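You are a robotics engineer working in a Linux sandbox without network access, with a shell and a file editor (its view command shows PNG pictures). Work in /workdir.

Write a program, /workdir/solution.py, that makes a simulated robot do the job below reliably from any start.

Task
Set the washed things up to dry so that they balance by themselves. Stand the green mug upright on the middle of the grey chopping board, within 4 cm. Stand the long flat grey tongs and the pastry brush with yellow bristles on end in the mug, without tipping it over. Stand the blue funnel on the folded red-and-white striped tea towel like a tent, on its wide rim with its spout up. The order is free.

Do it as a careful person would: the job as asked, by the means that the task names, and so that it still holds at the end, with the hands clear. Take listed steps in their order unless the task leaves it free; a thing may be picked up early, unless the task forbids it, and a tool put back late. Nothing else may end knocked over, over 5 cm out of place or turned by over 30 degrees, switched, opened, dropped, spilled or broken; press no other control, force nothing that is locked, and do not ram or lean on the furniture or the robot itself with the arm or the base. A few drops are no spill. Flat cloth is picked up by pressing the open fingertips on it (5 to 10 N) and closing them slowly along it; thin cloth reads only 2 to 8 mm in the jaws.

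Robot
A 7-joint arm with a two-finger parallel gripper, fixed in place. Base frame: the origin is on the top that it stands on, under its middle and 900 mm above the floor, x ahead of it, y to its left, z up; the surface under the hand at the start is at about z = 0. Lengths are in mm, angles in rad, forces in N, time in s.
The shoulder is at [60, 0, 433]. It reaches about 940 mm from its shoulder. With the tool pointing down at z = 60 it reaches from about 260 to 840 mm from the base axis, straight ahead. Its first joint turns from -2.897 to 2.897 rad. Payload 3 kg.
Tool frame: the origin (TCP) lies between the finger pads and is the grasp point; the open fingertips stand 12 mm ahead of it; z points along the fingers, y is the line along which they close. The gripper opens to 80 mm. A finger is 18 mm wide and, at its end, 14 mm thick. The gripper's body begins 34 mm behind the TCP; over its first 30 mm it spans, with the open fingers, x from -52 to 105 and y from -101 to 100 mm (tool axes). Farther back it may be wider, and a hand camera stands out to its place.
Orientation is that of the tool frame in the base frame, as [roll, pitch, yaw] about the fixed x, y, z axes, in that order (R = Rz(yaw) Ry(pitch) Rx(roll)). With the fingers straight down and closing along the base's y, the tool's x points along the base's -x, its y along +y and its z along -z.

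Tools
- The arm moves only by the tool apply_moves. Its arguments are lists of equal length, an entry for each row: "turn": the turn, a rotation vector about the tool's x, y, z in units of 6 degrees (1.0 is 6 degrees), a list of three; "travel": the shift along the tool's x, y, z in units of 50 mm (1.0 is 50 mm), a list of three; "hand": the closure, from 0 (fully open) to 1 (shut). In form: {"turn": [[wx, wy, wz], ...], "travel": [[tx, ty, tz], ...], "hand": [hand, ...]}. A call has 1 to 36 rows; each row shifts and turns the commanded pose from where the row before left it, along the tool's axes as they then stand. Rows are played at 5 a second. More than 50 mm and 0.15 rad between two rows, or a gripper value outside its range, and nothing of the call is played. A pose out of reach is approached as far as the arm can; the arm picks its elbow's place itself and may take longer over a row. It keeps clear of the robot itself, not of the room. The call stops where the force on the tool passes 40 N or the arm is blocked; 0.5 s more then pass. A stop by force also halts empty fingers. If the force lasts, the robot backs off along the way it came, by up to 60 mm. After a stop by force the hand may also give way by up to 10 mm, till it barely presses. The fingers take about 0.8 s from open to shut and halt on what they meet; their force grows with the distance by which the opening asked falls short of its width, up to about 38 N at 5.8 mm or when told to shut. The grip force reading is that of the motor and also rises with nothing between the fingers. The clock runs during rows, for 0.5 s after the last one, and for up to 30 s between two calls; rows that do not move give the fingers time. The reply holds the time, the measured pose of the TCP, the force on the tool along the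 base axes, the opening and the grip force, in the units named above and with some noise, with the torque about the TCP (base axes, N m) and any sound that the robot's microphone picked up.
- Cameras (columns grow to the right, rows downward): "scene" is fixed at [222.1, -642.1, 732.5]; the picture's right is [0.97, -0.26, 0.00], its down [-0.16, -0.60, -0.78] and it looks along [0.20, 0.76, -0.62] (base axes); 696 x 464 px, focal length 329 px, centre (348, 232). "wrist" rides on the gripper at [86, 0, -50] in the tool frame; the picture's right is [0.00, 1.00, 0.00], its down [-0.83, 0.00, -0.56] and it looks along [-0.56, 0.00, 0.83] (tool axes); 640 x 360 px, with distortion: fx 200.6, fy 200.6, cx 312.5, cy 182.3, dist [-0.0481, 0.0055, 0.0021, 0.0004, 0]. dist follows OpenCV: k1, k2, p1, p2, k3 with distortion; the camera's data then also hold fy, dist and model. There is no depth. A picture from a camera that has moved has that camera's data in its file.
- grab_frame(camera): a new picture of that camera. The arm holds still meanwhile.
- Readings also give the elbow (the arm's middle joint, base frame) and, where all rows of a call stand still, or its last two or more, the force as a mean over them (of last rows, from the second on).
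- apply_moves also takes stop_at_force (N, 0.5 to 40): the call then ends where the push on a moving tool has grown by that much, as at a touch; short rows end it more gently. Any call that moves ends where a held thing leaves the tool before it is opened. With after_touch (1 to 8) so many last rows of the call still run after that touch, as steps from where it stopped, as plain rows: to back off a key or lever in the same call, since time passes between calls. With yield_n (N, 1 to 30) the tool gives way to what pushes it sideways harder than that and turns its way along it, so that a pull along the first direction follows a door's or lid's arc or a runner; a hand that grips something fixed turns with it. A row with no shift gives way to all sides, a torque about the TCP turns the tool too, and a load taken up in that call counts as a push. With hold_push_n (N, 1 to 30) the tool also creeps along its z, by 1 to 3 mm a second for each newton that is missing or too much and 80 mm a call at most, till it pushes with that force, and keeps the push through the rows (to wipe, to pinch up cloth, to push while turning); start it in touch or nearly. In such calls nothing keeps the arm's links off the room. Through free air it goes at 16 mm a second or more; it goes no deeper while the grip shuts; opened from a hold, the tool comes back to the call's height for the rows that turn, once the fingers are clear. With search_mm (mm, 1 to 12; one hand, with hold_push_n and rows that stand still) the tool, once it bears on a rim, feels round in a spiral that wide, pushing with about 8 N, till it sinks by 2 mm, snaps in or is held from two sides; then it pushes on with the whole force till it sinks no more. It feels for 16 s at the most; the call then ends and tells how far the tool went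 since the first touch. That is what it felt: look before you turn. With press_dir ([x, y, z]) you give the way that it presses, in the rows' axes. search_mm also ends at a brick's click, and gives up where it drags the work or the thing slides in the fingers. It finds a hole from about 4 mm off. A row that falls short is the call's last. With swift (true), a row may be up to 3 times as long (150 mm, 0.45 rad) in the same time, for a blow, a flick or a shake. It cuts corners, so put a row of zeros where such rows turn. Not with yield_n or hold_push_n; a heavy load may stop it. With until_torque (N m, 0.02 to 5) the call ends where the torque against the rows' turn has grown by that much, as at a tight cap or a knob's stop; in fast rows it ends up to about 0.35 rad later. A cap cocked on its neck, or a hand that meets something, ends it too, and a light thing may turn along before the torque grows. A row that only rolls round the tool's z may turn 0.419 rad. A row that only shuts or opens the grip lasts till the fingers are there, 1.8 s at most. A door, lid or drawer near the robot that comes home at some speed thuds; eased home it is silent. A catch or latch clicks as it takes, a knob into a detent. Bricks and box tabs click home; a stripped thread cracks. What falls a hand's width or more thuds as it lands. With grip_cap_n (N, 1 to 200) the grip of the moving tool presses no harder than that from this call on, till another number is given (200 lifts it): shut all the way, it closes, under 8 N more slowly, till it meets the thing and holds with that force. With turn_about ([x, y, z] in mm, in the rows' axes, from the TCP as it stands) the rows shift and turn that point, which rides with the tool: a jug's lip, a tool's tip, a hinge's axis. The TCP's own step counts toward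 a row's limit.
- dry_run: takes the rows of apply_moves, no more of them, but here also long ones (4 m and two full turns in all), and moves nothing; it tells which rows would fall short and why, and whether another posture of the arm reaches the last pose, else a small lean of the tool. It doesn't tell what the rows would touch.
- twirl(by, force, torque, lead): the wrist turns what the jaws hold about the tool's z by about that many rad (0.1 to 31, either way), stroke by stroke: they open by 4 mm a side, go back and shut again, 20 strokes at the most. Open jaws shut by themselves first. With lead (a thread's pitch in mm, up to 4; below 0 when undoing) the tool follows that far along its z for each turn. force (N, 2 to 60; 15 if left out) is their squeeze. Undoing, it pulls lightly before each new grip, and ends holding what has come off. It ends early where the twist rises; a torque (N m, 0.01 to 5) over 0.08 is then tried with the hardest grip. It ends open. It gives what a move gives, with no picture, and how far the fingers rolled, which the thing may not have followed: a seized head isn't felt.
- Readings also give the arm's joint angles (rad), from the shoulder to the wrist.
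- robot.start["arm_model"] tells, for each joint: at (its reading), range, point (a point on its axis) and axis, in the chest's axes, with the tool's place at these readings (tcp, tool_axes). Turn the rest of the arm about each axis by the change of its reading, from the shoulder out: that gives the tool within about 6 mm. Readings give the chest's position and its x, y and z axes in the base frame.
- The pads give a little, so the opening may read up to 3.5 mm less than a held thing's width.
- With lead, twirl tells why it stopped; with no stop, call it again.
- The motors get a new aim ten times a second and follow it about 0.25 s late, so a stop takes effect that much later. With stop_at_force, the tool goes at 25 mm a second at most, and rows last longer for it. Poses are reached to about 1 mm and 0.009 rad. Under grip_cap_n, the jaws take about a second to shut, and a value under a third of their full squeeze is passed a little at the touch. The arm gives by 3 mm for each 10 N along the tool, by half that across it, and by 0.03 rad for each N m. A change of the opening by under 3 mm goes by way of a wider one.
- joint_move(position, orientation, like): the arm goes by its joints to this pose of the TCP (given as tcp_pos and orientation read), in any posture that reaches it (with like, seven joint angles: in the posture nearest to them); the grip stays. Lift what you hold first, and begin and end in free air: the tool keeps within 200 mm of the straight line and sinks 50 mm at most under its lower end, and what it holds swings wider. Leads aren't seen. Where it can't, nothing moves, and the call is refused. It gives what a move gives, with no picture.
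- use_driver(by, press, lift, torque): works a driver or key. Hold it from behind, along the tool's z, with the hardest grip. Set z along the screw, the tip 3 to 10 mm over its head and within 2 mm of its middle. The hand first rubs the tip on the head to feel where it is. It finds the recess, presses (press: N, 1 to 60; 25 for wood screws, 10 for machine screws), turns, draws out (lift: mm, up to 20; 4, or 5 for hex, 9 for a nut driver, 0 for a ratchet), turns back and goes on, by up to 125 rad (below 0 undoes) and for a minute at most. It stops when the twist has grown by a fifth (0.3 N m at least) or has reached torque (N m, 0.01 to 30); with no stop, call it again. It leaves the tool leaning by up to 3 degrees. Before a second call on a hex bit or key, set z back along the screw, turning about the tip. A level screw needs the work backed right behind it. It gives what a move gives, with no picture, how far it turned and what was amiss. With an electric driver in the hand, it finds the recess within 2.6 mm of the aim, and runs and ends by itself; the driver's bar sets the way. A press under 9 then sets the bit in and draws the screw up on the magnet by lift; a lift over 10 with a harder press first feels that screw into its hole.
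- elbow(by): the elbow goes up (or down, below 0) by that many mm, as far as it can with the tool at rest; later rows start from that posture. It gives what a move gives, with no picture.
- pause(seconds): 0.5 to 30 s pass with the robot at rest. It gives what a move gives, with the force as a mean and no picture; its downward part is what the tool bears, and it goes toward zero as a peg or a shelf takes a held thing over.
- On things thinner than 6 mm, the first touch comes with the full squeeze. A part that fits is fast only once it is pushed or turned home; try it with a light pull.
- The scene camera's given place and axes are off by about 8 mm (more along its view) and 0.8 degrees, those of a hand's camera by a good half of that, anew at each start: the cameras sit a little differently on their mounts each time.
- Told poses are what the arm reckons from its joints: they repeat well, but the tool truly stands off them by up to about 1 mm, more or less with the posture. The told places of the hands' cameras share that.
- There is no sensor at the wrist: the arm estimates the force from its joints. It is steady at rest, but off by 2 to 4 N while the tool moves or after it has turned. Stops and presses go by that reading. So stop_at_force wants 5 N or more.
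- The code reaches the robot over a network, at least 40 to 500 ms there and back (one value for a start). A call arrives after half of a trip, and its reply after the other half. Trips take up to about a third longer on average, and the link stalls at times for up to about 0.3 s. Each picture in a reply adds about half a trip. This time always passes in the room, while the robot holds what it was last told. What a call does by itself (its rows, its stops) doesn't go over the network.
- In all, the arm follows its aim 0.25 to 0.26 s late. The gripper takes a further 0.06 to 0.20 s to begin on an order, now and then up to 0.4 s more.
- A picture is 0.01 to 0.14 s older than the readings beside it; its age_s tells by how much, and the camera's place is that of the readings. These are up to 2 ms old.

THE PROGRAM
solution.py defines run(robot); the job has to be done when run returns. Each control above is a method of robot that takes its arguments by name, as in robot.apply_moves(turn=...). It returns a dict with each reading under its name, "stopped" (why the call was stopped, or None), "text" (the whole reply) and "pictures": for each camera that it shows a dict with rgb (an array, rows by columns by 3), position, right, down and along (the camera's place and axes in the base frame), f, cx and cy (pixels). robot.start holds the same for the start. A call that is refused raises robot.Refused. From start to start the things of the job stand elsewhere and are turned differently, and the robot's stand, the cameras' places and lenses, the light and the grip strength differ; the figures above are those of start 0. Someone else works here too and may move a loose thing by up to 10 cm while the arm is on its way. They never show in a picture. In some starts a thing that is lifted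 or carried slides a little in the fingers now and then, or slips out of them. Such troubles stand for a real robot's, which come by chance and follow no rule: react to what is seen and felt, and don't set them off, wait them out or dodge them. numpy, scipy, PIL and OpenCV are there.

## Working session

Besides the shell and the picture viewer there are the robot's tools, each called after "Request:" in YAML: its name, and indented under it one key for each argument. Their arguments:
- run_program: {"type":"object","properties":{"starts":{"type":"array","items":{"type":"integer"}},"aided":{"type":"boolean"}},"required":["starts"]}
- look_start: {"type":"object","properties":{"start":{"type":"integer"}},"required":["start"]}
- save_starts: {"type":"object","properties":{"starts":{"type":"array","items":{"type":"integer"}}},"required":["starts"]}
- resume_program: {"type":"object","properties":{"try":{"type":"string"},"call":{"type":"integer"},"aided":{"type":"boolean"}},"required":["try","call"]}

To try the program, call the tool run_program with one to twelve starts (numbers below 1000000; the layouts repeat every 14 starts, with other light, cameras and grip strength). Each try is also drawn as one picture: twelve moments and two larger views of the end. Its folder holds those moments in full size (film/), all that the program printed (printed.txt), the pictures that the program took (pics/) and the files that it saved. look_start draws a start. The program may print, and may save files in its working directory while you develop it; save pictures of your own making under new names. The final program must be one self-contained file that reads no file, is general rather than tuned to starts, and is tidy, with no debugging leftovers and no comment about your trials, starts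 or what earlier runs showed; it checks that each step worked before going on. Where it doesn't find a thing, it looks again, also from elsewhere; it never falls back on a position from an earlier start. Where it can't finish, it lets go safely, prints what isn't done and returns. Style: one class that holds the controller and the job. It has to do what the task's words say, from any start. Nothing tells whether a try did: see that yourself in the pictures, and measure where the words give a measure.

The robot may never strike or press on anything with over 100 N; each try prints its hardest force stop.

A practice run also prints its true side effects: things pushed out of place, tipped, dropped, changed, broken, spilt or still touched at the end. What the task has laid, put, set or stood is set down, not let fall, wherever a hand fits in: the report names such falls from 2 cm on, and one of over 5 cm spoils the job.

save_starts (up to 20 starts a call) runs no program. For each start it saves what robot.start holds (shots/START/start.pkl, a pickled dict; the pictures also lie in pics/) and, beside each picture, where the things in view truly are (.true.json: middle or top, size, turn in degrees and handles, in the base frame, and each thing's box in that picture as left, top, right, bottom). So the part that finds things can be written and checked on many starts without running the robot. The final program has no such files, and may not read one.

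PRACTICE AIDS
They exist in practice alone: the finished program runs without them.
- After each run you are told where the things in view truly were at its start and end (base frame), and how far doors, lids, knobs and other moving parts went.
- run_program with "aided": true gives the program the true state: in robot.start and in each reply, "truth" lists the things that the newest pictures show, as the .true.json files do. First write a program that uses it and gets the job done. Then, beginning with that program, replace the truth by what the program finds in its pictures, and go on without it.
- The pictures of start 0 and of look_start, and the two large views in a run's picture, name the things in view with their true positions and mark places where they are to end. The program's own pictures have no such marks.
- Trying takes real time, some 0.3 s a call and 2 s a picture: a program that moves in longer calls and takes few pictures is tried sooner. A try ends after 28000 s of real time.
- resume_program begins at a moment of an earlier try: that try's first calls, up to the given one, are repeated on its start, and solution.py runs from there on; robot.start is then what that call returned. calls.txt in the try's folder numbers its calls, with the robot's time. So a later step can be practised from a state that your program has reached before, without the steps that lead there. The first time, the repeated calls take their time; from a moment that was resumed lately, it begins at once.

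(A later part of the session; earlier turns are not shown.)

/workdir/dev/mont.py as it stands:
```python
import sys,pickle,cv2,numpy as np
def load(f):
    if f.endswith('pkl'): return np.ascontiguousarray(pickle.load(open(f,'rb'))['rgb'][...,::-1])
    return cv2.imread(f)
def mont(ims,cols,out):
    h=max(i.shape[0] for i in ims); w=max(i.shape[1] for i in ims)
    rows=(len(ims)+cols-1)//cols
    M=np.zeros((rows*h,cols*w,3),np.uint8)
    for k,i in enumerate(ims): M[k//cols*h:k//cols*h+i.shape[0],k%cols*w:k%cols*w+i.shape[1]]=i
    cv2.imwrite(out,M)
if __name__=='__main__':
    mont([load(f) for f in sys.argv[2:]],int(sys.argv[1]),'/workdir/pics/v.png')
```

View /workdir/pics/v.png

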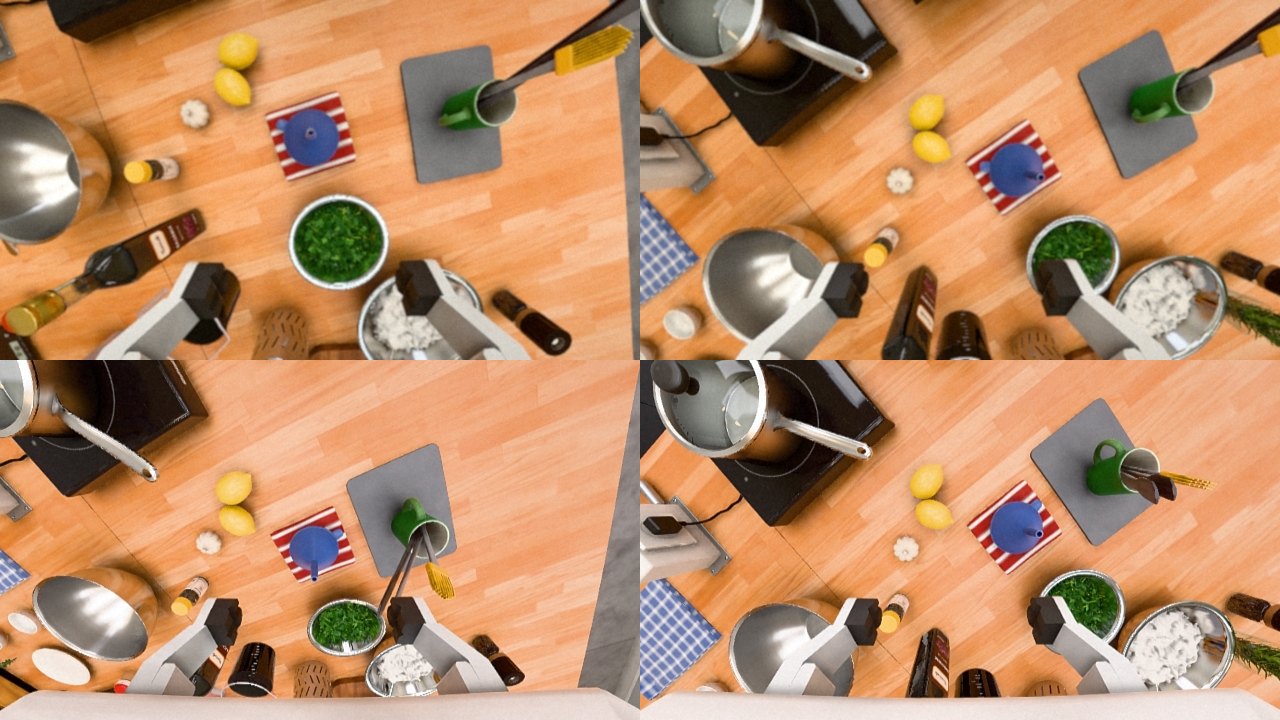

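Request:
run_program:
  starts: [4012,4013,4014,4015,4016,4017,4018,4019,4020,4021,4022,4023]

```text
start 4012: the program ran to its end; ended at 271 s after 129 calls; force stops 0; side effects: none; picture: runs/031_start4012/film.png
truly, at the start (base frame, mm): mug middle [589.0, 329.0, 48.0], turned 38.0 degrees; grey chopping board top [618.0, 108.0, 8.0], turned 1.0 degrees; grey tongs middle [233.0, 463.0, 7.0], turned 151.0 degrees; mug top [575.0, 318.0, 7.0], turned 38.0 degrees; yellow pastry brush middle [334.0, 226.0, 5.0], turned -32.0 degrees; funnel middle [335.0, -72.0, 63.0], turned -1.0 degrees; folded tea towel middle [550.0, -180.0, 8.0], turned 180.0 degrees; grey chopping board middle [618.0, 108.0, 4.0], turned 1.0 degrees; sprung leg of the tongs middle [236.0, 461.0, 13.0], turned to -0.0 degrees (shut 0.0, open 9.0)
truly, at the end (base frame, mm): mug middle [627.0, 110.0, 56.0], turned 14.0 degrees; grey chopping board top [618.0, 108.0, 8.0], turned 1.0 degrees; grey tongs middle [588.0, 56.0, 143.0], turned 65.0 degrees; mug top [610.0, 106.0, 15.0], turned 14.0 degrees; yellow pastry brush middle [607.0, 98.0, 121.0], turned -58.0 degrees; funnel middle [558.0, -178.0, 79.0], turned 16.0 degrees; folded tea towel middle [550.0, -180.0, 8.0], turned 180.0 degrees; lid middle [520.0, -500.0, 95.0], turned 180.0 degrees; lemon middle [410.0, -303.0, 28.0]; balsamic bottle middle [650.0, -500.0, 144.0], turned 180.0 degrees; garlic bulb middle [430.0, -400.0, 26.0], turned 180.0 degrees; lemon middle [349.0, -271.0, 28.0]; spice jar middle [520.0, -500.0, 50.0], turned 180.0 degrees; sprung leg of the tongs middle [591.0, 60.0, 151.0], turned to 1.1 degrees (shut 0.0, open 9.0)
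truly, parts that move: sprung leg of the tongs turns from 0 (shut) to 9 (open) degrees: -0 at the start, -0 to 4 on the way, 1.1 at the end; induction plate heat dial turns from 210 (shut) to 0 (open) degrees: 210 at the start, 210 to 210 on the way, 210 at the end; head of the pepper mill turns from 0 (shut) to 360 (open) degrees: 0 at the start, 0 to 0 on the way, 0 at the end
Everything is set up to dry.

start 4013: the program ran to its end; ended at 304 s after 152 calls; force stops 0; side effects: none; picture: runs/031_start4013/film.png
truly, at the start (base frame, mm): mug middle [649.0, 215.0, 48.0], turned 86.0 degrees; grey chopping board top [520.0, -110.0, 8.0], turned 180.0 degrees; grey tongs middle [750.0, 336.0, 7.0], turned 3.0 degrees; mug top [648.0, 197.0, 7.0], turned 86.0 degrees; yellow pastry brush middle [415.0, 75.0, 5.0], turned -160.0 degrees; funnel middle [275.0, -93.0, 63.0], turned 78.0 degrees; folded tea towel middle [500.0, -330.0, 8.0], turned 180.0 degrees
truly, at the end (base frame, mm): mug middle [530.0, -104.0, 56.0], turned 40.0 degrees; grey tongs middle [462.0, -114.0, 144.0], turned 0.0 degrees; yellow pastry brush middle [486.0, -134.0, 111.0], turned -172.0 degrees; funnel middle [499.0, -318.0, 79.0], turned 100.0 degrees; folded tea towel middle [500.0, -330.0, 8.0], turned 180.0 degrees; lid middle [600.0, -650.0, 282.0], turned 180.0 degrees; lemon middle [360.0, -453.0, 28.0]; lid middle [470.0, -650.0, 95.0], turned 180.0 degrees; lemon middle [299.0, -421.0, 28.0]; garlic bulb middle [380.0, -550.0, 26.0], turned 180.0 degrees; balsamic bottle middle [600.0, -650.0, 144.0], turned 180.0 degrees; sprung leg of the tongs middle [472.0, -112.0, 154.0], turned to 3.5 degrees (shut 0.0, open 9.0); spice jar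 middle [470.0, -650.0, 50.0], turned 180.0 degrees
truly, parts that move: sprung leg of the tongs turns from 0 (shut) to 9 (open) degrees: -0 at the start, -0 to 4.2 on the way, 3.5 at the end; head of the pepper mill turns from 0 (shut) to 360 (open) degrees: 0 at the start, 0 to 0 on the way, 0 at the end
Everything is set up to dry.

start 4014: the program ran to its end; ended at 273 s after 143 calls; force stops 0; side effects: none; picture: runs/031_start4014/film.png
truly, at the start (base frame, mm): mug middle [523.0, 285.0, 48.0], turned -176.0 degrees; grey chopping board top [570.0, 90.0, 8.0], turned -180.0 degrees; grey tongs middle [601.0, 535.0, 7.0], turned -171.0 degrees; mug top [541.0, 286.0, 7.0], turned -176.0 degrees; yellow pastry brush middle [478.0, 400.0, 5.0], turned 3.0 degrees; funnel middle [327.0, 155.0, 63.0], turned -73.0 degrees; folded tea towel middle [550.0, -130.0, 8.0], turned 180.0 degrees; lemon middle [410.0, -253.0, 28.0]; lemon middle [349.0, -220.0, 28.0]; grey chopping board middle [570.0, 90.0, 4.0], turned -180.0 degrees; garlic bulb middle [430.0, -350.0, 26.0], turned -180.0 degrees; lid middle [650.0, -450.0, 282.0], turned -180.0 degrees; steel bowl of chopped herbs middle [769.0, -140.0, 35.0], turned 180.0 degrees; lid middle [520.0, -450.0, 95.0], turned 180.0 degrees; balsamic bottle middle [650.0, -450.0, 144.0], turned -180.0 degrees; spice jar middle [520.0, -450.0, 50.0], turned 180.0 degrees
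truly, at the end (base frame, mm): mug middle [560.0, 92.0, 56.0], turned 162.0 degrees; grey chopping board top [570.0, 90.0, 8.0], turned -180.0 degrees; grey tongs middle [566.0, 33.0, 144.0], turned 75.0 degrees; mug top [577.0, 86.0, 15.0], turned 162.0 degrees; yellow pastry brush middle [579.0, 77.0, 120.0], turned -60.0 degrees; funnel middle [538.0, -128.0, 79.0], turned 174.0 degrees; folded tea towel middle [550.0, -130.0, 8.0], turned 180.0 degrees; lid middle [650.0, -450.0, 282.0], turned -180.0 degrees; lid middle [520.0, -450.0, 95.0], turned 180.0 degrees; lemon middle [410.0, -253.0, 28.0]; balsamic bottle middle [650.0, -450.0, 144.0], turned -180.0 degrees; garlic bulb middle [430.0, -350.0, 26.0], turned -180.0 degrees; lemon middle [349.0, -220.0, 28.0]; sprung leg of the tongs middle [568.0, 38.0, 151.0], turned to 0.6 degrees (shut 0.0, open 9.0); spice jar middle [520.0, -450.0, 50.0], turned 180.0 degrees; steel bowl of chopped herbs middle [769.0, -140.0, 35.0], turned 180.0 degrees
truly, parts that move: sprung leg of the tongs turns from 0 (shut) to 9 (open) degrees: -0 at the start, -0 to 4.1 on the way, 0.6 at the end; second drawer slides from 0 (shut) to 495 (open) mm: 0 at the start, 0 to 0 on the way, 0 at the end; right double base unit door turns from 0 (shut) to 108 (open) degrees: 0 at the start, 0 to 0 on the way, 0 at the end
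Trying again: the mug may have been moved.
Everything is set up to dry.

start 4015: the program ran to its end; ended at 254 s after 129 calls; force stops 0; side effects: none; picture: runs/031_start4015/film.png
truly, at the start (base frame, mm): mug middle [820.0, 369.0, 48.0], turned -152.0 degrees; grey chopping board top [570.0, 40.0, 8.0], turned -180.0 degrees; grey tongs middle [525.0, 375.0, 7.0], turned 98.0 degrees; mug top [836.0, 377.0, 7.0], turned -152.0 degrees; yellow pastry brush middle [248.0, 280.0, 5.0], turned 83.0 degrees; funnel middle [334.0, -59.0, 63.0], turned 95.0 degrees; folded tea towel middle [550.0, -180.0, 8.0], turned 180.0 degrees; grey chopping board middle [570.0, 40.0, 4.0], turned -180.0 degrees; sprung leg of the tongs middle [524.0, 371.0, 13.0], turned to -0.0 degrees (shut 0.0, open 9.0)
truly, at the end (base frame, mm): mug middle [569.0, 48.0, 56.0], turned 91.0 degrees; grey chopping board top [570.0, 40.0, 8.0], turned 180.0 degrees; grey tongs middle [546.0, -20.0, 143.0], turned 64.0 degrees; mug top [569.0, 30.0, 15.0], turned 91.0 degrees; yellow pastry brush middle [553.0, 12.0, 119.0], turned -85.0 degrees; funnel middle [559.0, -175.0, 79.0], turned 27.0 degrees; folded tea towel middle [550.0, -180.0, 8.0], turned -180.0 degrees; lid middle [650.0, -500.0, 282.0], turned -180.0 degrees; lid middle [520.0, -500.0, 95.0], turned 180.0 degrees; lemon middle [410.0, -303.0, 28.0]; balsamic bottle middle [650.0, -500.0, 144.0], turned -180.0 degrees; sprung leg of the tongs middle [548.0, -17.0, 149.0], turned to 0.0 degrees (shut 0.0, open 9.0); garlic bulb middle [430.0, -400.0, 26.0], turned -180.0 degrees; lemon middle [349.0, -270.0, 28.0]; spice jar middle [520.0, -500.0, 50.0], turned 180.0 degrees
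truly, parts that move: sprung leg of the tongs turns from 0 (shut) to 9 (open) degrees: -0 at the start, -0 to 4.4 on the way, 0 at the end; induction plate heat dial turns from 210 (shut) to 0 (open) degrees: 210 at the start, 210 to 210 on the way, 210 at the end; head of the pepper mill turns from 0 (shut) to 360 (open) degrees: 0 at the start, 0 to 0 on the way, 0 at the end
Everything is set up to dry.

start 4016: the program ran to its end; ended at 320 s after 165 calls; force stops 0; side effects: none; picture: runs/031_start4016/film.png
truly, at the start (base frame, mm): mug middle [773.0, 99.0, 48.0], turned 12.0 degrees; grey chopping board top [520.0, -10.0, 8.0], turned 180.0 degrees; grey tongs middle [613.0, 380.0, 7.0], turned 53.0 degrees; mug top [755.0, 96.0, 7.0], turned 12.0 degrees; yellow pastry brush middle [251.0, 165.0, 5.0], turned 179.0 degrees; funnel middle [261.0, 21.0, 63.0], turned 65.0 degrees; folded tea towel middle [500.0, -230.0, 8.0], turned 180.0 degrees
truly, at the end (base frame, mm): mug middle [530.0, -8.0, 56.0], turned 13.0 degrees; grey tongs middle [460.0, -26.0, 143.0], turned 16.0 degrees; yellow pastry brush middle [489.0, -36.0, 112.0], turned -161.0 degrees; funnel middle [491.0, -225.0, 79.0], turned 154.0 degrees; folded tea towel middle [500.0, -230.0, 8.0], turned 180.0 degrees; lid middle [470.0, -550.0, 95.0], turned 180.0 degrees; lemon middle [360.0, -353.0, 28.0]; lemon middle [299.0, -321.0, 28.0]; garlic bulb middle [380.0, -450.0, 26.0], turned 180.0 degrees; balsamic bottle middle [600.0, -550.0, 144.0], turned 180.0 degrees; spice jar middle [470.0, -550.0, 50.0], turned 180.0 degrees; sprung leg of the tongs middle [465.0, -24.0, 151.0], turned to 1.3 degrees (shut 0.0, open 9.0)
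truly, parts that move: sprung leg of the tongs turns from 0 (shut) to 9 (open) degrees: -0 at the start, -0 to 4.3 on the way, 1.3 at the end; induction plate heat dial turns from 210 (shut) to 0 (open) degrees: 210 at the start, 210 to 210 on the way, 210 at the end; head of the pepper mill turns from 0 (shut) to 360 (open) degrees: 0 at the start, 0 to 0 on the way, 0 at the end
Trying again: the funnel may have been moved.
Everything is set up to dry.

start 4017: the program ran to its end; ended at 306 s after 173 calls; force stops 0; side effects: none; picture: runs/031_start4017/film.png
truly, at the start (base frame, mm): mug middle [835.0, 381.0, 48.0], turned 33.0 degrees; grey chopping board top [543.0, 179.0, 8.0], turned 175.0 degrees; grey tongs middle [526.0, 432.0, 7.0], turned -22.0 degrees; mug top [820.0, 372.0, 7.0], turned 33.0 degrees; yellow pastry brush middle [289.0, 320.0, 5.0], turned 180.0 degrees; funnel middle [299.0, 180.0, 63.0], turned 4.0 degrees; folded tea towel middle [500.0, -130.0, 8.0], turned 180.0 degrees; lid middle [600.0, -450.0, 282.0], turned 180.0 degrees; lemon middle [360.0, -253.0, 28.0]; steel bowl of chopped herbs middle [719.0, -141.0, 35.0], turned 180.0 degrees; lemon middle [299.0, -221.0, 28.0]; lid middle [470.0, -450.0, 95.0], turned 180.0 degrees; garlic bulb middle [380.0, -350.0, 26.0], turned 180.0 degrees; balsamic bottle middle [600.0, -450.0, 144.0], turned 180.0 degrees; spice jar middle [470.0, -450.0, 50.0], turned 180.0 degrees; grey chopping board middle [543.0, 179.0, 4.0], turned 175.0 degrees
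truly, at the end (base frame, mm): mug middle [544.0, 189.0, 56.0], turned 94.0 degrees; grey chopping board top [543.0, 179.0, 8.0], turned 175.0 degrees; grey tongs middle [517.0, 126.0, 144.0], turned 62.0 degrees; mug top [545.0, 172.0, 15.0], turned 94.0 degrees; yellow pastry brush middle [547.0, 136.0, 111.0], turned -109.0 degrees; funnel middle [507.0, -136.0, 79.0], turned -41.0 degrees; folded tea towel middle [500.0, -130.0, 8.0], turned 180.0 degrees; lid middle [600.0, -450.0, 282.0], turned 180.0 degrees; lid middle [470.0, -450.0, 95.0], turned 180.0 degrees; lemon middle [360.0, -253.0, 28.0]; balsamic bottle middle [600.0, -450.0, 144.0], turned 180.0 degrees; garlic bulb middle [380.0, -350.0, 26.0], turned 180.0 degrees; lemon middle [299.0, -221.0, 28.0]; spice jar middle [470.0, -450.0, 50.0], turned 180.0 degrees; steel bowl of chopped herbs middle [719.0, -141.0, 35.0], turned 180.0 degrees
truly, parts that move: sprung leg of the tongs turns from 0 (shut) to 9 (open) degrees: -0 at the start, -0 to 3.6 on the way, 3.6 at the end; head of the pepper mill turns from 0 (shut) to 360 (open) degrees: 0 at the start, 0 to 0 on the way, 0 at the end
Trying again: the mug may have been moved.
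Trying again: the board may have been moved.
Everything is set up to dry.

start 4018: the program ran to its end; ended at 237 s after 127 calls; force stops 0; side effects: none; picture: runs/031_start4018/film.png
truly, at the start (base frame, mm): mug middle [826.0, 97.0, 48.0], turned 165.0 degrees; grey chopping board top [554.0, 192.0, 8.0], turned 179.0 degrees; grey tongs middle [716.0, 367.0, 7.0], turned -15.0 degrees; mug top [843.0, 92.0, 7.0], turned 165.0 degrees; yellow pastry brush middle [275.0, 285.0, 5.0], turned 135.0 degrees; funnel middle [256.0, -77.0, 63.0], turned 90.0 degrees; folded tea towel middle [500.0, -230.0, 8.0], turned 180.0 degrees; lemon middle [360.0, -353.0, 28.0]; steel bowl of chopped herbs middle [719.0, -240.0, 35.0], turned 180.0 degrees; lemon middle [299.0, -320.0, 28.0]
truly, at the end (base frame, mm): mug middle [544.0, 191.0, 56.0], turned -174.0 degrees; grey chopping board top [554.0, 192.0, 8.0], turned 179.0 degrees; grey tongs middle [518.0, 223.0, 144.0], turned -31.0 degrees; mug top [562.0, 193.0, 15.0], turned -174.0 degrees; yellow pastry brush middle [554.0, 201.0, 119.0], turned 97.0 degrees; funnel middle [496.0, -221.0, 79.0], turned 113.0 degrees; folded tea towel middle [500.0, -230.0, 8.0], turned 180.0 degrees; lid middle [600.0, -550.0, 282.0], turned -180.0 degrees; lemon middle [360.0, -353.0, 28.0]; lid middle [470.0, -550.0, 95.0], turned 180.0 degrees; lemon middle [299.0, -320.0, 28.0]; garlic bulb middle [380.0, -450.0, 26.0], turned -180.0 degrees; balsamic bottle middle [600.0, -550.0, 144.0], turned -180.0 degrees; spice jar middle [470.0, -550.0, 50.0], turned 180.0 degrees
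truly, parts that move: sprung leg of the tongs turns from 0 (shut) to 9 (open) degrees: -0 at the start, -0 to 4 on the way, 1.8 at the end; induction plate heat dial turns from 210 (shut) to 0 (open) degrees: 210 at the start, 210 to 210 on the way, 210 at the end; head of the pepper mill turns from 0 (shut) to 360 (open) degrees: 0 at the start, 0 to 0 on the way, 0 at the end; right double base unit door turns from 0 (shut) to 108 (open) degrees: 0 at the start, 0 to 0 on the way, 0 at the end
Everything is set up to dry.

start 4019: the program ran to its end; ended at 300 s after 127 calls; force stops 0; side effects: none; picture: runs/031_start4019/film.png
truly, at the start (base frame, mm): mug middle [680.0, 275.0, 48.0], turned -141.0 degrees; grey chopping board top [570.0, 40.0, 8.0], turned 180.0 degrees; grey tongs middle [614.0, 393.0, 7.0], turned 6.0 degrees; mug top [694.0, 286.0, 7.0], turned -141.0 degrees; yellow pastry brush middle [307.0, 411.0, 5.0], turned 77.0 degrees; funnel middle [297.0, 14.0, 63.0], turned -145.0 degrees; folded tea towel middle [550.0, -180.0, 8.0], turned 180.0 degrees; sprung leg of the tongs middle [611.0, 393.0, 13.0], turned to -0.0 degrees (shut 0.0, open 9.0); grey chopping board middle [570.0, 40.0, 4.0], turned 180.0 degrees
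truly, at the end (base frame, mm): mug middle [562.0, 34.0, 56.0], turned -142.0 degrees; grey chopping board top [570.0, 40.0, 8.0], turned 180.0 degrees; grey tongs middle [552.0, 93.0, 143.0], turned -62.0 degrees; mug top [577.0, 44.0, 15.0], turned -142.0 degrees; yellow pastry brush middle [548.0, 61.0, 113.0], turned 121.0 degrees; funnel middle [538.0, -182.0, 79.0], turned -168.0 degrees; folded tea towel middle [550.0, -180.0, 8.0], turned 180.0 degrees; lid middle [650.0, -500.0, 282.0], turned 180.0 degrees; lid middle [520.0, -500.0, 95.0], turned 180.0 degrees; lemon middle [410.0, -303.0, 28.0]; balsamic bottle middle [650.0, -500.0, 144.0], turned 180.0 degrees; garlic bulb middle [430.0, -400.0, 26.0], turned 180.0 degrees; lemon middle [349.0, -271.0, 28.0]; spice jar middle [520.0, -500.0, 50.0], turned 180.0 degrees
truly, parts that move: sprung leg of the tongs turns from 0 (shut) to 9 (open) degrees: -0 at the start, -0 to 4.4 on the way, 0.6 at the end; head of the pepper mill turns from 0 (shut) to 360 (open) degrees: 0 at the start, 0 to 0 on the way, 0 at the end; right double base unit door turns from 0 (shut) to 108 (open) degrees: 0 at the start, 0 to 0 on the way, 0 at the end; second drawer slides from 0 (shut) to 495 (open) mm: 0 at the start, 0 to 0 on the way, 0 at the end
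Everything is set up to dry.

start 4020: the program ran to its end; ended at 244 s after 127 calls; force stops 0; side effects: none; picture: runs/031_start4020/film.png
truly, at the start (base frame, mm): mug middle [583.0, 205.0, 48.0], turned -92.0 degrees; grey chopping board top [587.0, -57.0, 8.0], turned 3.0 degrees; grey tongs middle [834.0, 350.0, 7.0], turned 37.0 degrees; mug top [584.0, 223.0, 7.0], turned -92.0 degrees; yellow pastry brush middle [358.0, 169.0, 5.0], turned 138.0 degrees; funnel middle [275.0, -20.0, 63.0], turned 149.0 degrees; folded tea towel middle [550.0, -280.0, 8.0], turned 180.0 degrees; grey chopping board middle [587.0, -57.0, 4.0], turned 3.0 degrees; lemon middle [349.0, -371.0, 28.0]; lemon middle [410.0, -403.0, 28.0]; steel bowl of chopped herbs middle [769.0, -291.0, 35.0], turned 180.0 degrees
truly, at the end (base frame, mm): mug middle [581.0, -65.0, 56.0], turned -136.0 degrees; grey chopping board top [587.0, -57.0, 8.0], turned 3.0 degrees; grey tongs middle [567.0, -5.0, 143.0], turned -60.0 degrees; mug top [594.0, -52.0, 15.0], turned -136.0 degrees; yellow pastry brush middle [590.0, -43.0, 120.0], turned 77.0 degrees; funnel middle [541.0, -275.0, 79.0], turned 152.0 degrees; folded tea towel middle [550.0, -280.0, 8.0], turned 180.0 degrees; lid middle [650.0, -600.0, 282.0], turned 180.0 degrees; lemon middle [410.0, -403.0, 28.0]; lid middle [520.0, -600.0, 95.0], turned 180.0 degrees; lemon middle [349.0, -371.0, 28.0]; garlic bulb middle [430.0, -500.0, 26.0], turned 180.0 degrees; balsamic bottle middle [650.0, -600.0, 144.0], turned 180.0 degrees; spice jar middle [520.0, -600.0, 50.0], turned 180.0 degrees
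truly, parts that move: sprung leg of the tongs turns from 0 (shut) to 9 (open) degrees: -0 at the start, -0 to 4.2 on the way, 0.2 at the end; induction plate heat dial turns from 210 (shut) to 0 (open) degrees: 210 at the start, 210 to 210 on the way, 210 at the end; head of the pepper mill turns from 0 (shut) to 360 (open) degrees: 0 at the start, 0 to 0 on the way, 0 at the end; right double base unit door turns from 0 (shut) to 108 (open) degrees: 0 at the start, 0 to 0 on the way, 0 at the end
Everything is set up to dry.

start 4021: the program ran to its end; ended at 273 s after 129 calls; force stops 0; side effects: none; picture: runs/031_start4021/film.png
truly, at the start (base frame, mm): mug middle [673.0, 280.0, 48.0], turned 89.0 degrees; grey chopping board top [570.0, 40.0, 8.0], turned -180.0 degrees; grey tongs middle [431.0, 429.0, 7.0], turned -167.0 degrees; mug top [673.0, 262.0, 7.0], turned 89.0 degrees; yellow pastry brush middle [356.0, 282.0, 5.0], turned -170.0 degrees; funnel middle [298.0, -26.0, 63.0], turned 62.0 degrees; folded tea towel middle [550.0, -180.0, 8.0], turned 180.0 degrees; sprung leg of the tongs middle [434.0, 429.0, 13.0], turned to -0.0 degrees (shut 0.0, open 9.0)
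truly, at the end (base frame, mm): mug middle [573.0, 49.0, 56.0], turned 65.0 degrees; grey tongs middle [541.0, -16.0, 143.0], turned 62.0 degrees; mug top [565.0, 33.0, 15.0], turned 65.0 degrees; yellow pastry brush middle [551.0, 18.0, 119.0], turned -89.0 degrees; funnel middle [554.0, -172.0, 79.0], turned 62.0 degrees; folded tea towel middle [550.0, -180.0, 8.0], turned 180.0 degrees; lid middle [650.0, -500.0, 282.0], turned -180.0 degrees; lid middle [520.0, -500.0, 95.0], turned 180.0 degrees; lemon middle [410.0, -303.0, 28.0]; balsamic bottle middle [650.0, -500.0, 144.0], turned -180.0 degrees; garlic bulb middle [430.0, -400.0, 26.0], turned -180.0 degrees; lemon middle [349.0, -270.0, 28.0]; sprung leg of the tongs middle [543.0, -13.0, 150.0], turned to 0.1 degrees (shut 0.0, open 9.0); spice jar middle [520.0, -500.0, 50.0], turned 180.0 degrees
truly, parts that move: sprung leg of the tongs turns from 0 (shut) to 9 (open) degrees: -0 at the start, -0 to 3.6 on the way, 0.1 at the end; head of the pepper mill turns from 0 (shut) to 360 (open) degrees: 0 at the start, 0 to 0 on the way, 0 at the end
Everything is set up to dry.

start 4022: the program ran to its end; ended at 345 s after 148 calls; force stops 0; side effects: none; picture: runs/031_start4022/film.png
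truly, at the start (base frame, mm): mug middle [736.0, -263.0, 48.0], turned 174.0 degrees; grey chopping board top [431.0, -375.0, 8.0], turned 135.0 degrees; grey tongs middle [547.0, -79.0, 7.0], turned 136.0 degrees; mug top [754.0, -264.0, 7.0], turned 174.0 degrees; yellow pastry brush middle [415.0, 145.0, 5.0], turned 56.0 degrees; funnel middle [209.0, -137.0, 63.0], turned 55.0 degrees; folded tea towel middle [262.0, -516.0, 8.0], turned 135.0 degrees; grey chopping board middle [431.0, -375.0, 4.0], turned 135.0 degrees; sprung leg of the tongs middle [549.0, -82.0, 13.0], turned to -0.0 degrees (shut 0.0, open 9.0)
truly, at the end (base frame, mm): mug middle [425.0, -368.0, 56.0], turned 132.0 degrees; grey chopping board top [431.0, -375.0, 8.0], turned 135.0 degrees; grey tongs middle [390.0, -410.0, 143.0], turned 30.0 degrees; mug top [437.0, -382.0, 15.0], turned 132.0 degrees; yellow pastry brush middle [413.0, -387.0, 119.0], turned -119.0 degrees; funnel middle [265.0, -505.0, 79.0], turned 56.0 degrees; folded tea towel middle [262.0, -516.0, 8.0], turned 135.0 degrees; lid middle [14.0, -721.0, 95.0], turned 135.0 degrees; lemon middle [76.0, -504.0, 28.0]; lemon middle [56.0, -438.0, 28.0]; balsamic bottle middle [106.0, -813.0, 144.0], turned 135.0 degrees; garlic bulb middle [21.0, -587.0, 26.0], turned 135.0 degrees; sprung leg of the tongs middle [393.0, -409.0, 149.0], turned to 0.0 degrees (shut 0.0, open 9.0); spice jar middle [14.0, -721.0, 50.0], turned 135.0 degrees
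truly, parts that move: sprung leg of the tongs turns from 0 (shut) to 9 (open) degrees: -0 at the start, -0 to 3.7 on the way, 0 at the end; top drawer slides from 0 (shut) to 495 (open) mm: 0 at the start, 0 to 0 on the way, 0 at the end; induction plate heat dial turns from 210 (shut) to 0 (open) degrees: 210 at the start, 210 to 210 on the way, 210 at the end; head of the pepper mill turns from 0 (shut) to 360 (open) degrees: 0 at the start, 0 to 0 on the way, 0 at the end
Trying again: the tongs may have been moved.
Everything is set up to dry.

start 4023: the program ran to its end; ended at 284 s after 143 calls; force stops 0; side effects: none; picture: runs/031_start4023/film.png
truly, at the start (base frame, mm): mug middle [725.0, 368.0, 48.0], turned 148.0 degrees; grey chopping board top [673.0, 98.0, 8.0], turned 87.0 degrees; grey tongs middle [453.0, 472.0, 7.0], turned 23.0 degrees; mug top [740.0, 359.0, 7.0], turned 148.0 degrees; yellow pastry brush middle [454.0, 220.0, 5.0], turned 108.0 degrees; funnel middle [342.0, -35.0, 63.0], turned 178.0 degrees; folded tea towel middle [550.0, -180.0, 8.0], turned 180.0 degrees; lemon middle [349.0, -271.0, 28.0]; lemon middle [410.0, -303.0, 28.0]; grey chopping board middle [673.0, 98.0, 4.0], turned 87.0 degrees; steel bowl of chopped herbs middle [769.0, -191.0, 35.0], turned 180.0 degrees; garlic bulb middle [430.0, -400.0, 26.0], turned 180.0 degrees
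truly, at the end (base frame, mm): mug middle [668.0, 104.0, 56.0], turned 126.0 degrees; grey chopping board top [673.0, 98.0, 8.0], turned 87.0 degrees; grey tongs middle [680.0, 35.0, 144.0], turned 92.0 degrees; mug top [678.0, 89.0, 15.0], turned 126.0 degrees; yellow pastry brush middle [672.0, 69.0, 119.0], turned -63.0 degrees; funnel middle [539.0, -182.0, 79.0], turned 178.0 degrees; folded tea towel middle [550.0, -180.0, 8.0], turned 180.0 degrees; lid middle [650.0, -500.0, 282.0], turned 180.0 degrees; lid middle [520.0, -500.0, 95.0], turned 180.0 degrees; lemon middle [410.0, -303.0, 28.0]; balsamic bottle middle [650.0, -500.0, 144.0], turned 180.0 degrees; garlic bulb middle [430.0, -400.0, 26.0], turned 180.0 degrees; lemon middle [349.0, -271.0, 28.0]; spice jar middle [520.0, -500.0, 50.0], turned 180.0 degrees
truly, parts that move: sprung leg of the tongs turns from 0 (shut) to 9 (open) degrees: -0 at the start, -0 to 4.1 on the way, 0.3 at the end; head of the pepper mill turns from 0 (shut) to 360 (open) degrees: 0 at the start, 0 to 0 on the way, 0 at the end; second drawer slides from 0 (shut) to 495 (open) mm: 0 at the start, 0 to 0 on the way, 0 at the end
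Trying again: the mug may have been moved.
Everything is set up to dry.
```

```bash
cd /workdir && python - <<'E'
import glob,cv2,sys
sys.path.insert(0,'dev')
from mont import mont
ims=[]
for s in range(4012,4024):
    im=cv2.imread(sorted(glob.glob(f'runs/031_start{s}/pics/*wrist.png'))[-3])[:300,150:600].copy(); cv2.putText(im,str(s),(4,20),0,.7,(255,0,0),2); ims.append(im)
mont(ims,3,'pics/v.png')
E
cmp solution.py runs/031_start4023/solution.py && echo same; awk 'length>120' solution.py; grep -n -E "truth|open\(|pickle|imwrite|^class |^import|^from|print\(" solution.py; grep -n "# " solution.py | grep -v -- "-----" | cut -c1-170
```

```text
same
5:from contextlib import suppress
6:from itertools import combinations, product
7:from types import SimpleNamespace
9:import cv2
10:import numpy as np
11:from numpy.linalg import inv, norm
12:from scipy.optimize import least_squares
13:from scipy.spatial import cKDTree
14:from scipy.spatial.transform import Rotation, Slerp
115:class DryingJob:
673:    def in_the_open(self, points):
679:        free = self.in_the_open(placed(rod.pose, rod.shape.sparse)) | on_end(rod.pose)
718:            area *= self.in_the_open(grid)
794:                print(f"Looking from where the arm got to: {trouble}.")
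826:            print(f"The {name} can't be found.")
1198:            print(f"Trying again: {trouble}.")
1211:            print(f"Giving up: {trouble}.")
1213:        print("Not done: " + ", ".join(left) if left else "Everything is set up to dry.")
19:BASES = {"funnel": "towel", "mug": "board", "tongs": "mug", "brush": "mug"}  # what goes where, in this order
21:MATS = {"board": (135, 100, 8), "towel": (74, 77, 16)}  # half length, half width, height
23:MIDDLE = {"mug": 9 * X, "funnel": 0 * X}  # what is set on the middle of the mat; the mug's handle is at +x
25:HOLDS = {"tongs": (-5, -20, 10, -40, 30, -75, 65, -115, 110), "brush": (30, 15, -5)}  # the point of balance first
28:TELLTALES = {"pale": "pale streak", "dark": "dark streak"}  # what a colour is searched by
31:# The hand as boxes in the tool frame: body (two), rear mount, camera, its stalk, flange and wrist.
230:        low[3] = 0.5  # the arm is fully stretched here
422:        if self.held and self.held.name == "brush":  # its head may lie in front of all but the fingertips
526:            if len(rays) < 40:  # too little grain shows to improve on what is known
619:            mirroring = 0.8 * bool(self.held and colour in TELLTALES)  # close up, a rod takes on any colour
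639:            slide = 25 * (name != "tongs")  # the tongs look the same wherever along them they are held
689:            elif name == "mug" and name in self.things:  # from afar, a handle in front looks like one behind
851:        if seen.length < 40:  # it is out of this camera's sight
1023:        if name in RODS and on_end(goals[0]):  # a rod that is let go must fall away from the hand
1071:        if name == "mug":  # its wall turns to lie flat on the pads
1145:            self.tries[name] += MOST_TRIES // 5  # only a few more looks are worth while
```

View /workdir/pics/v.png

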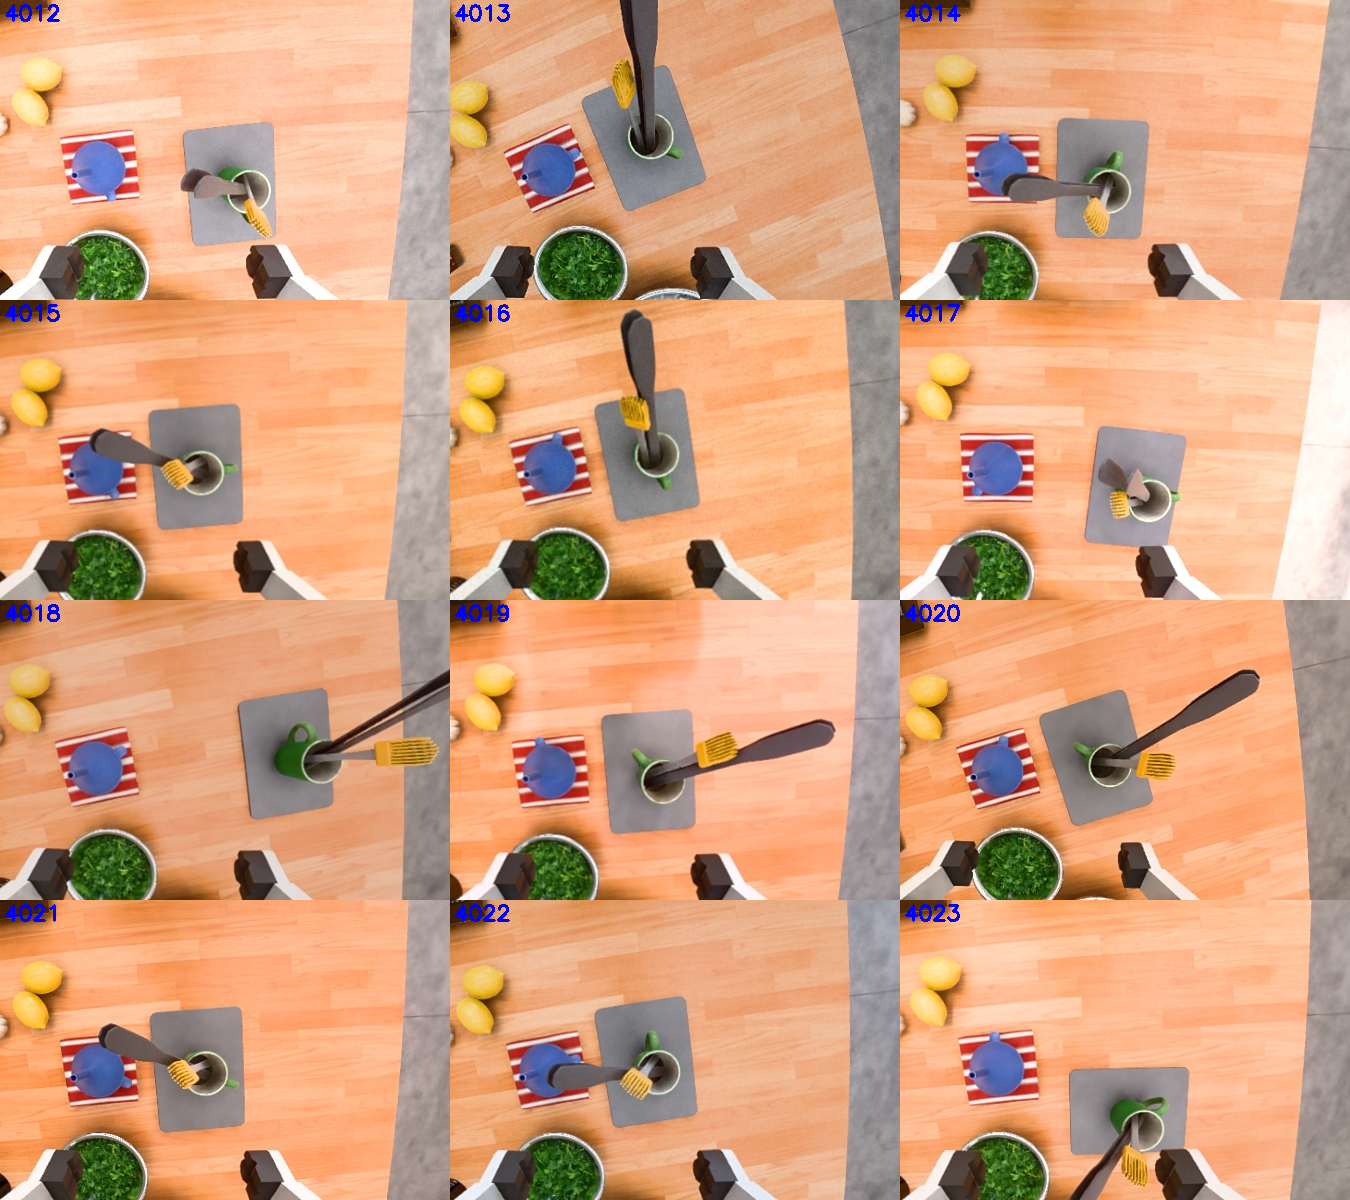

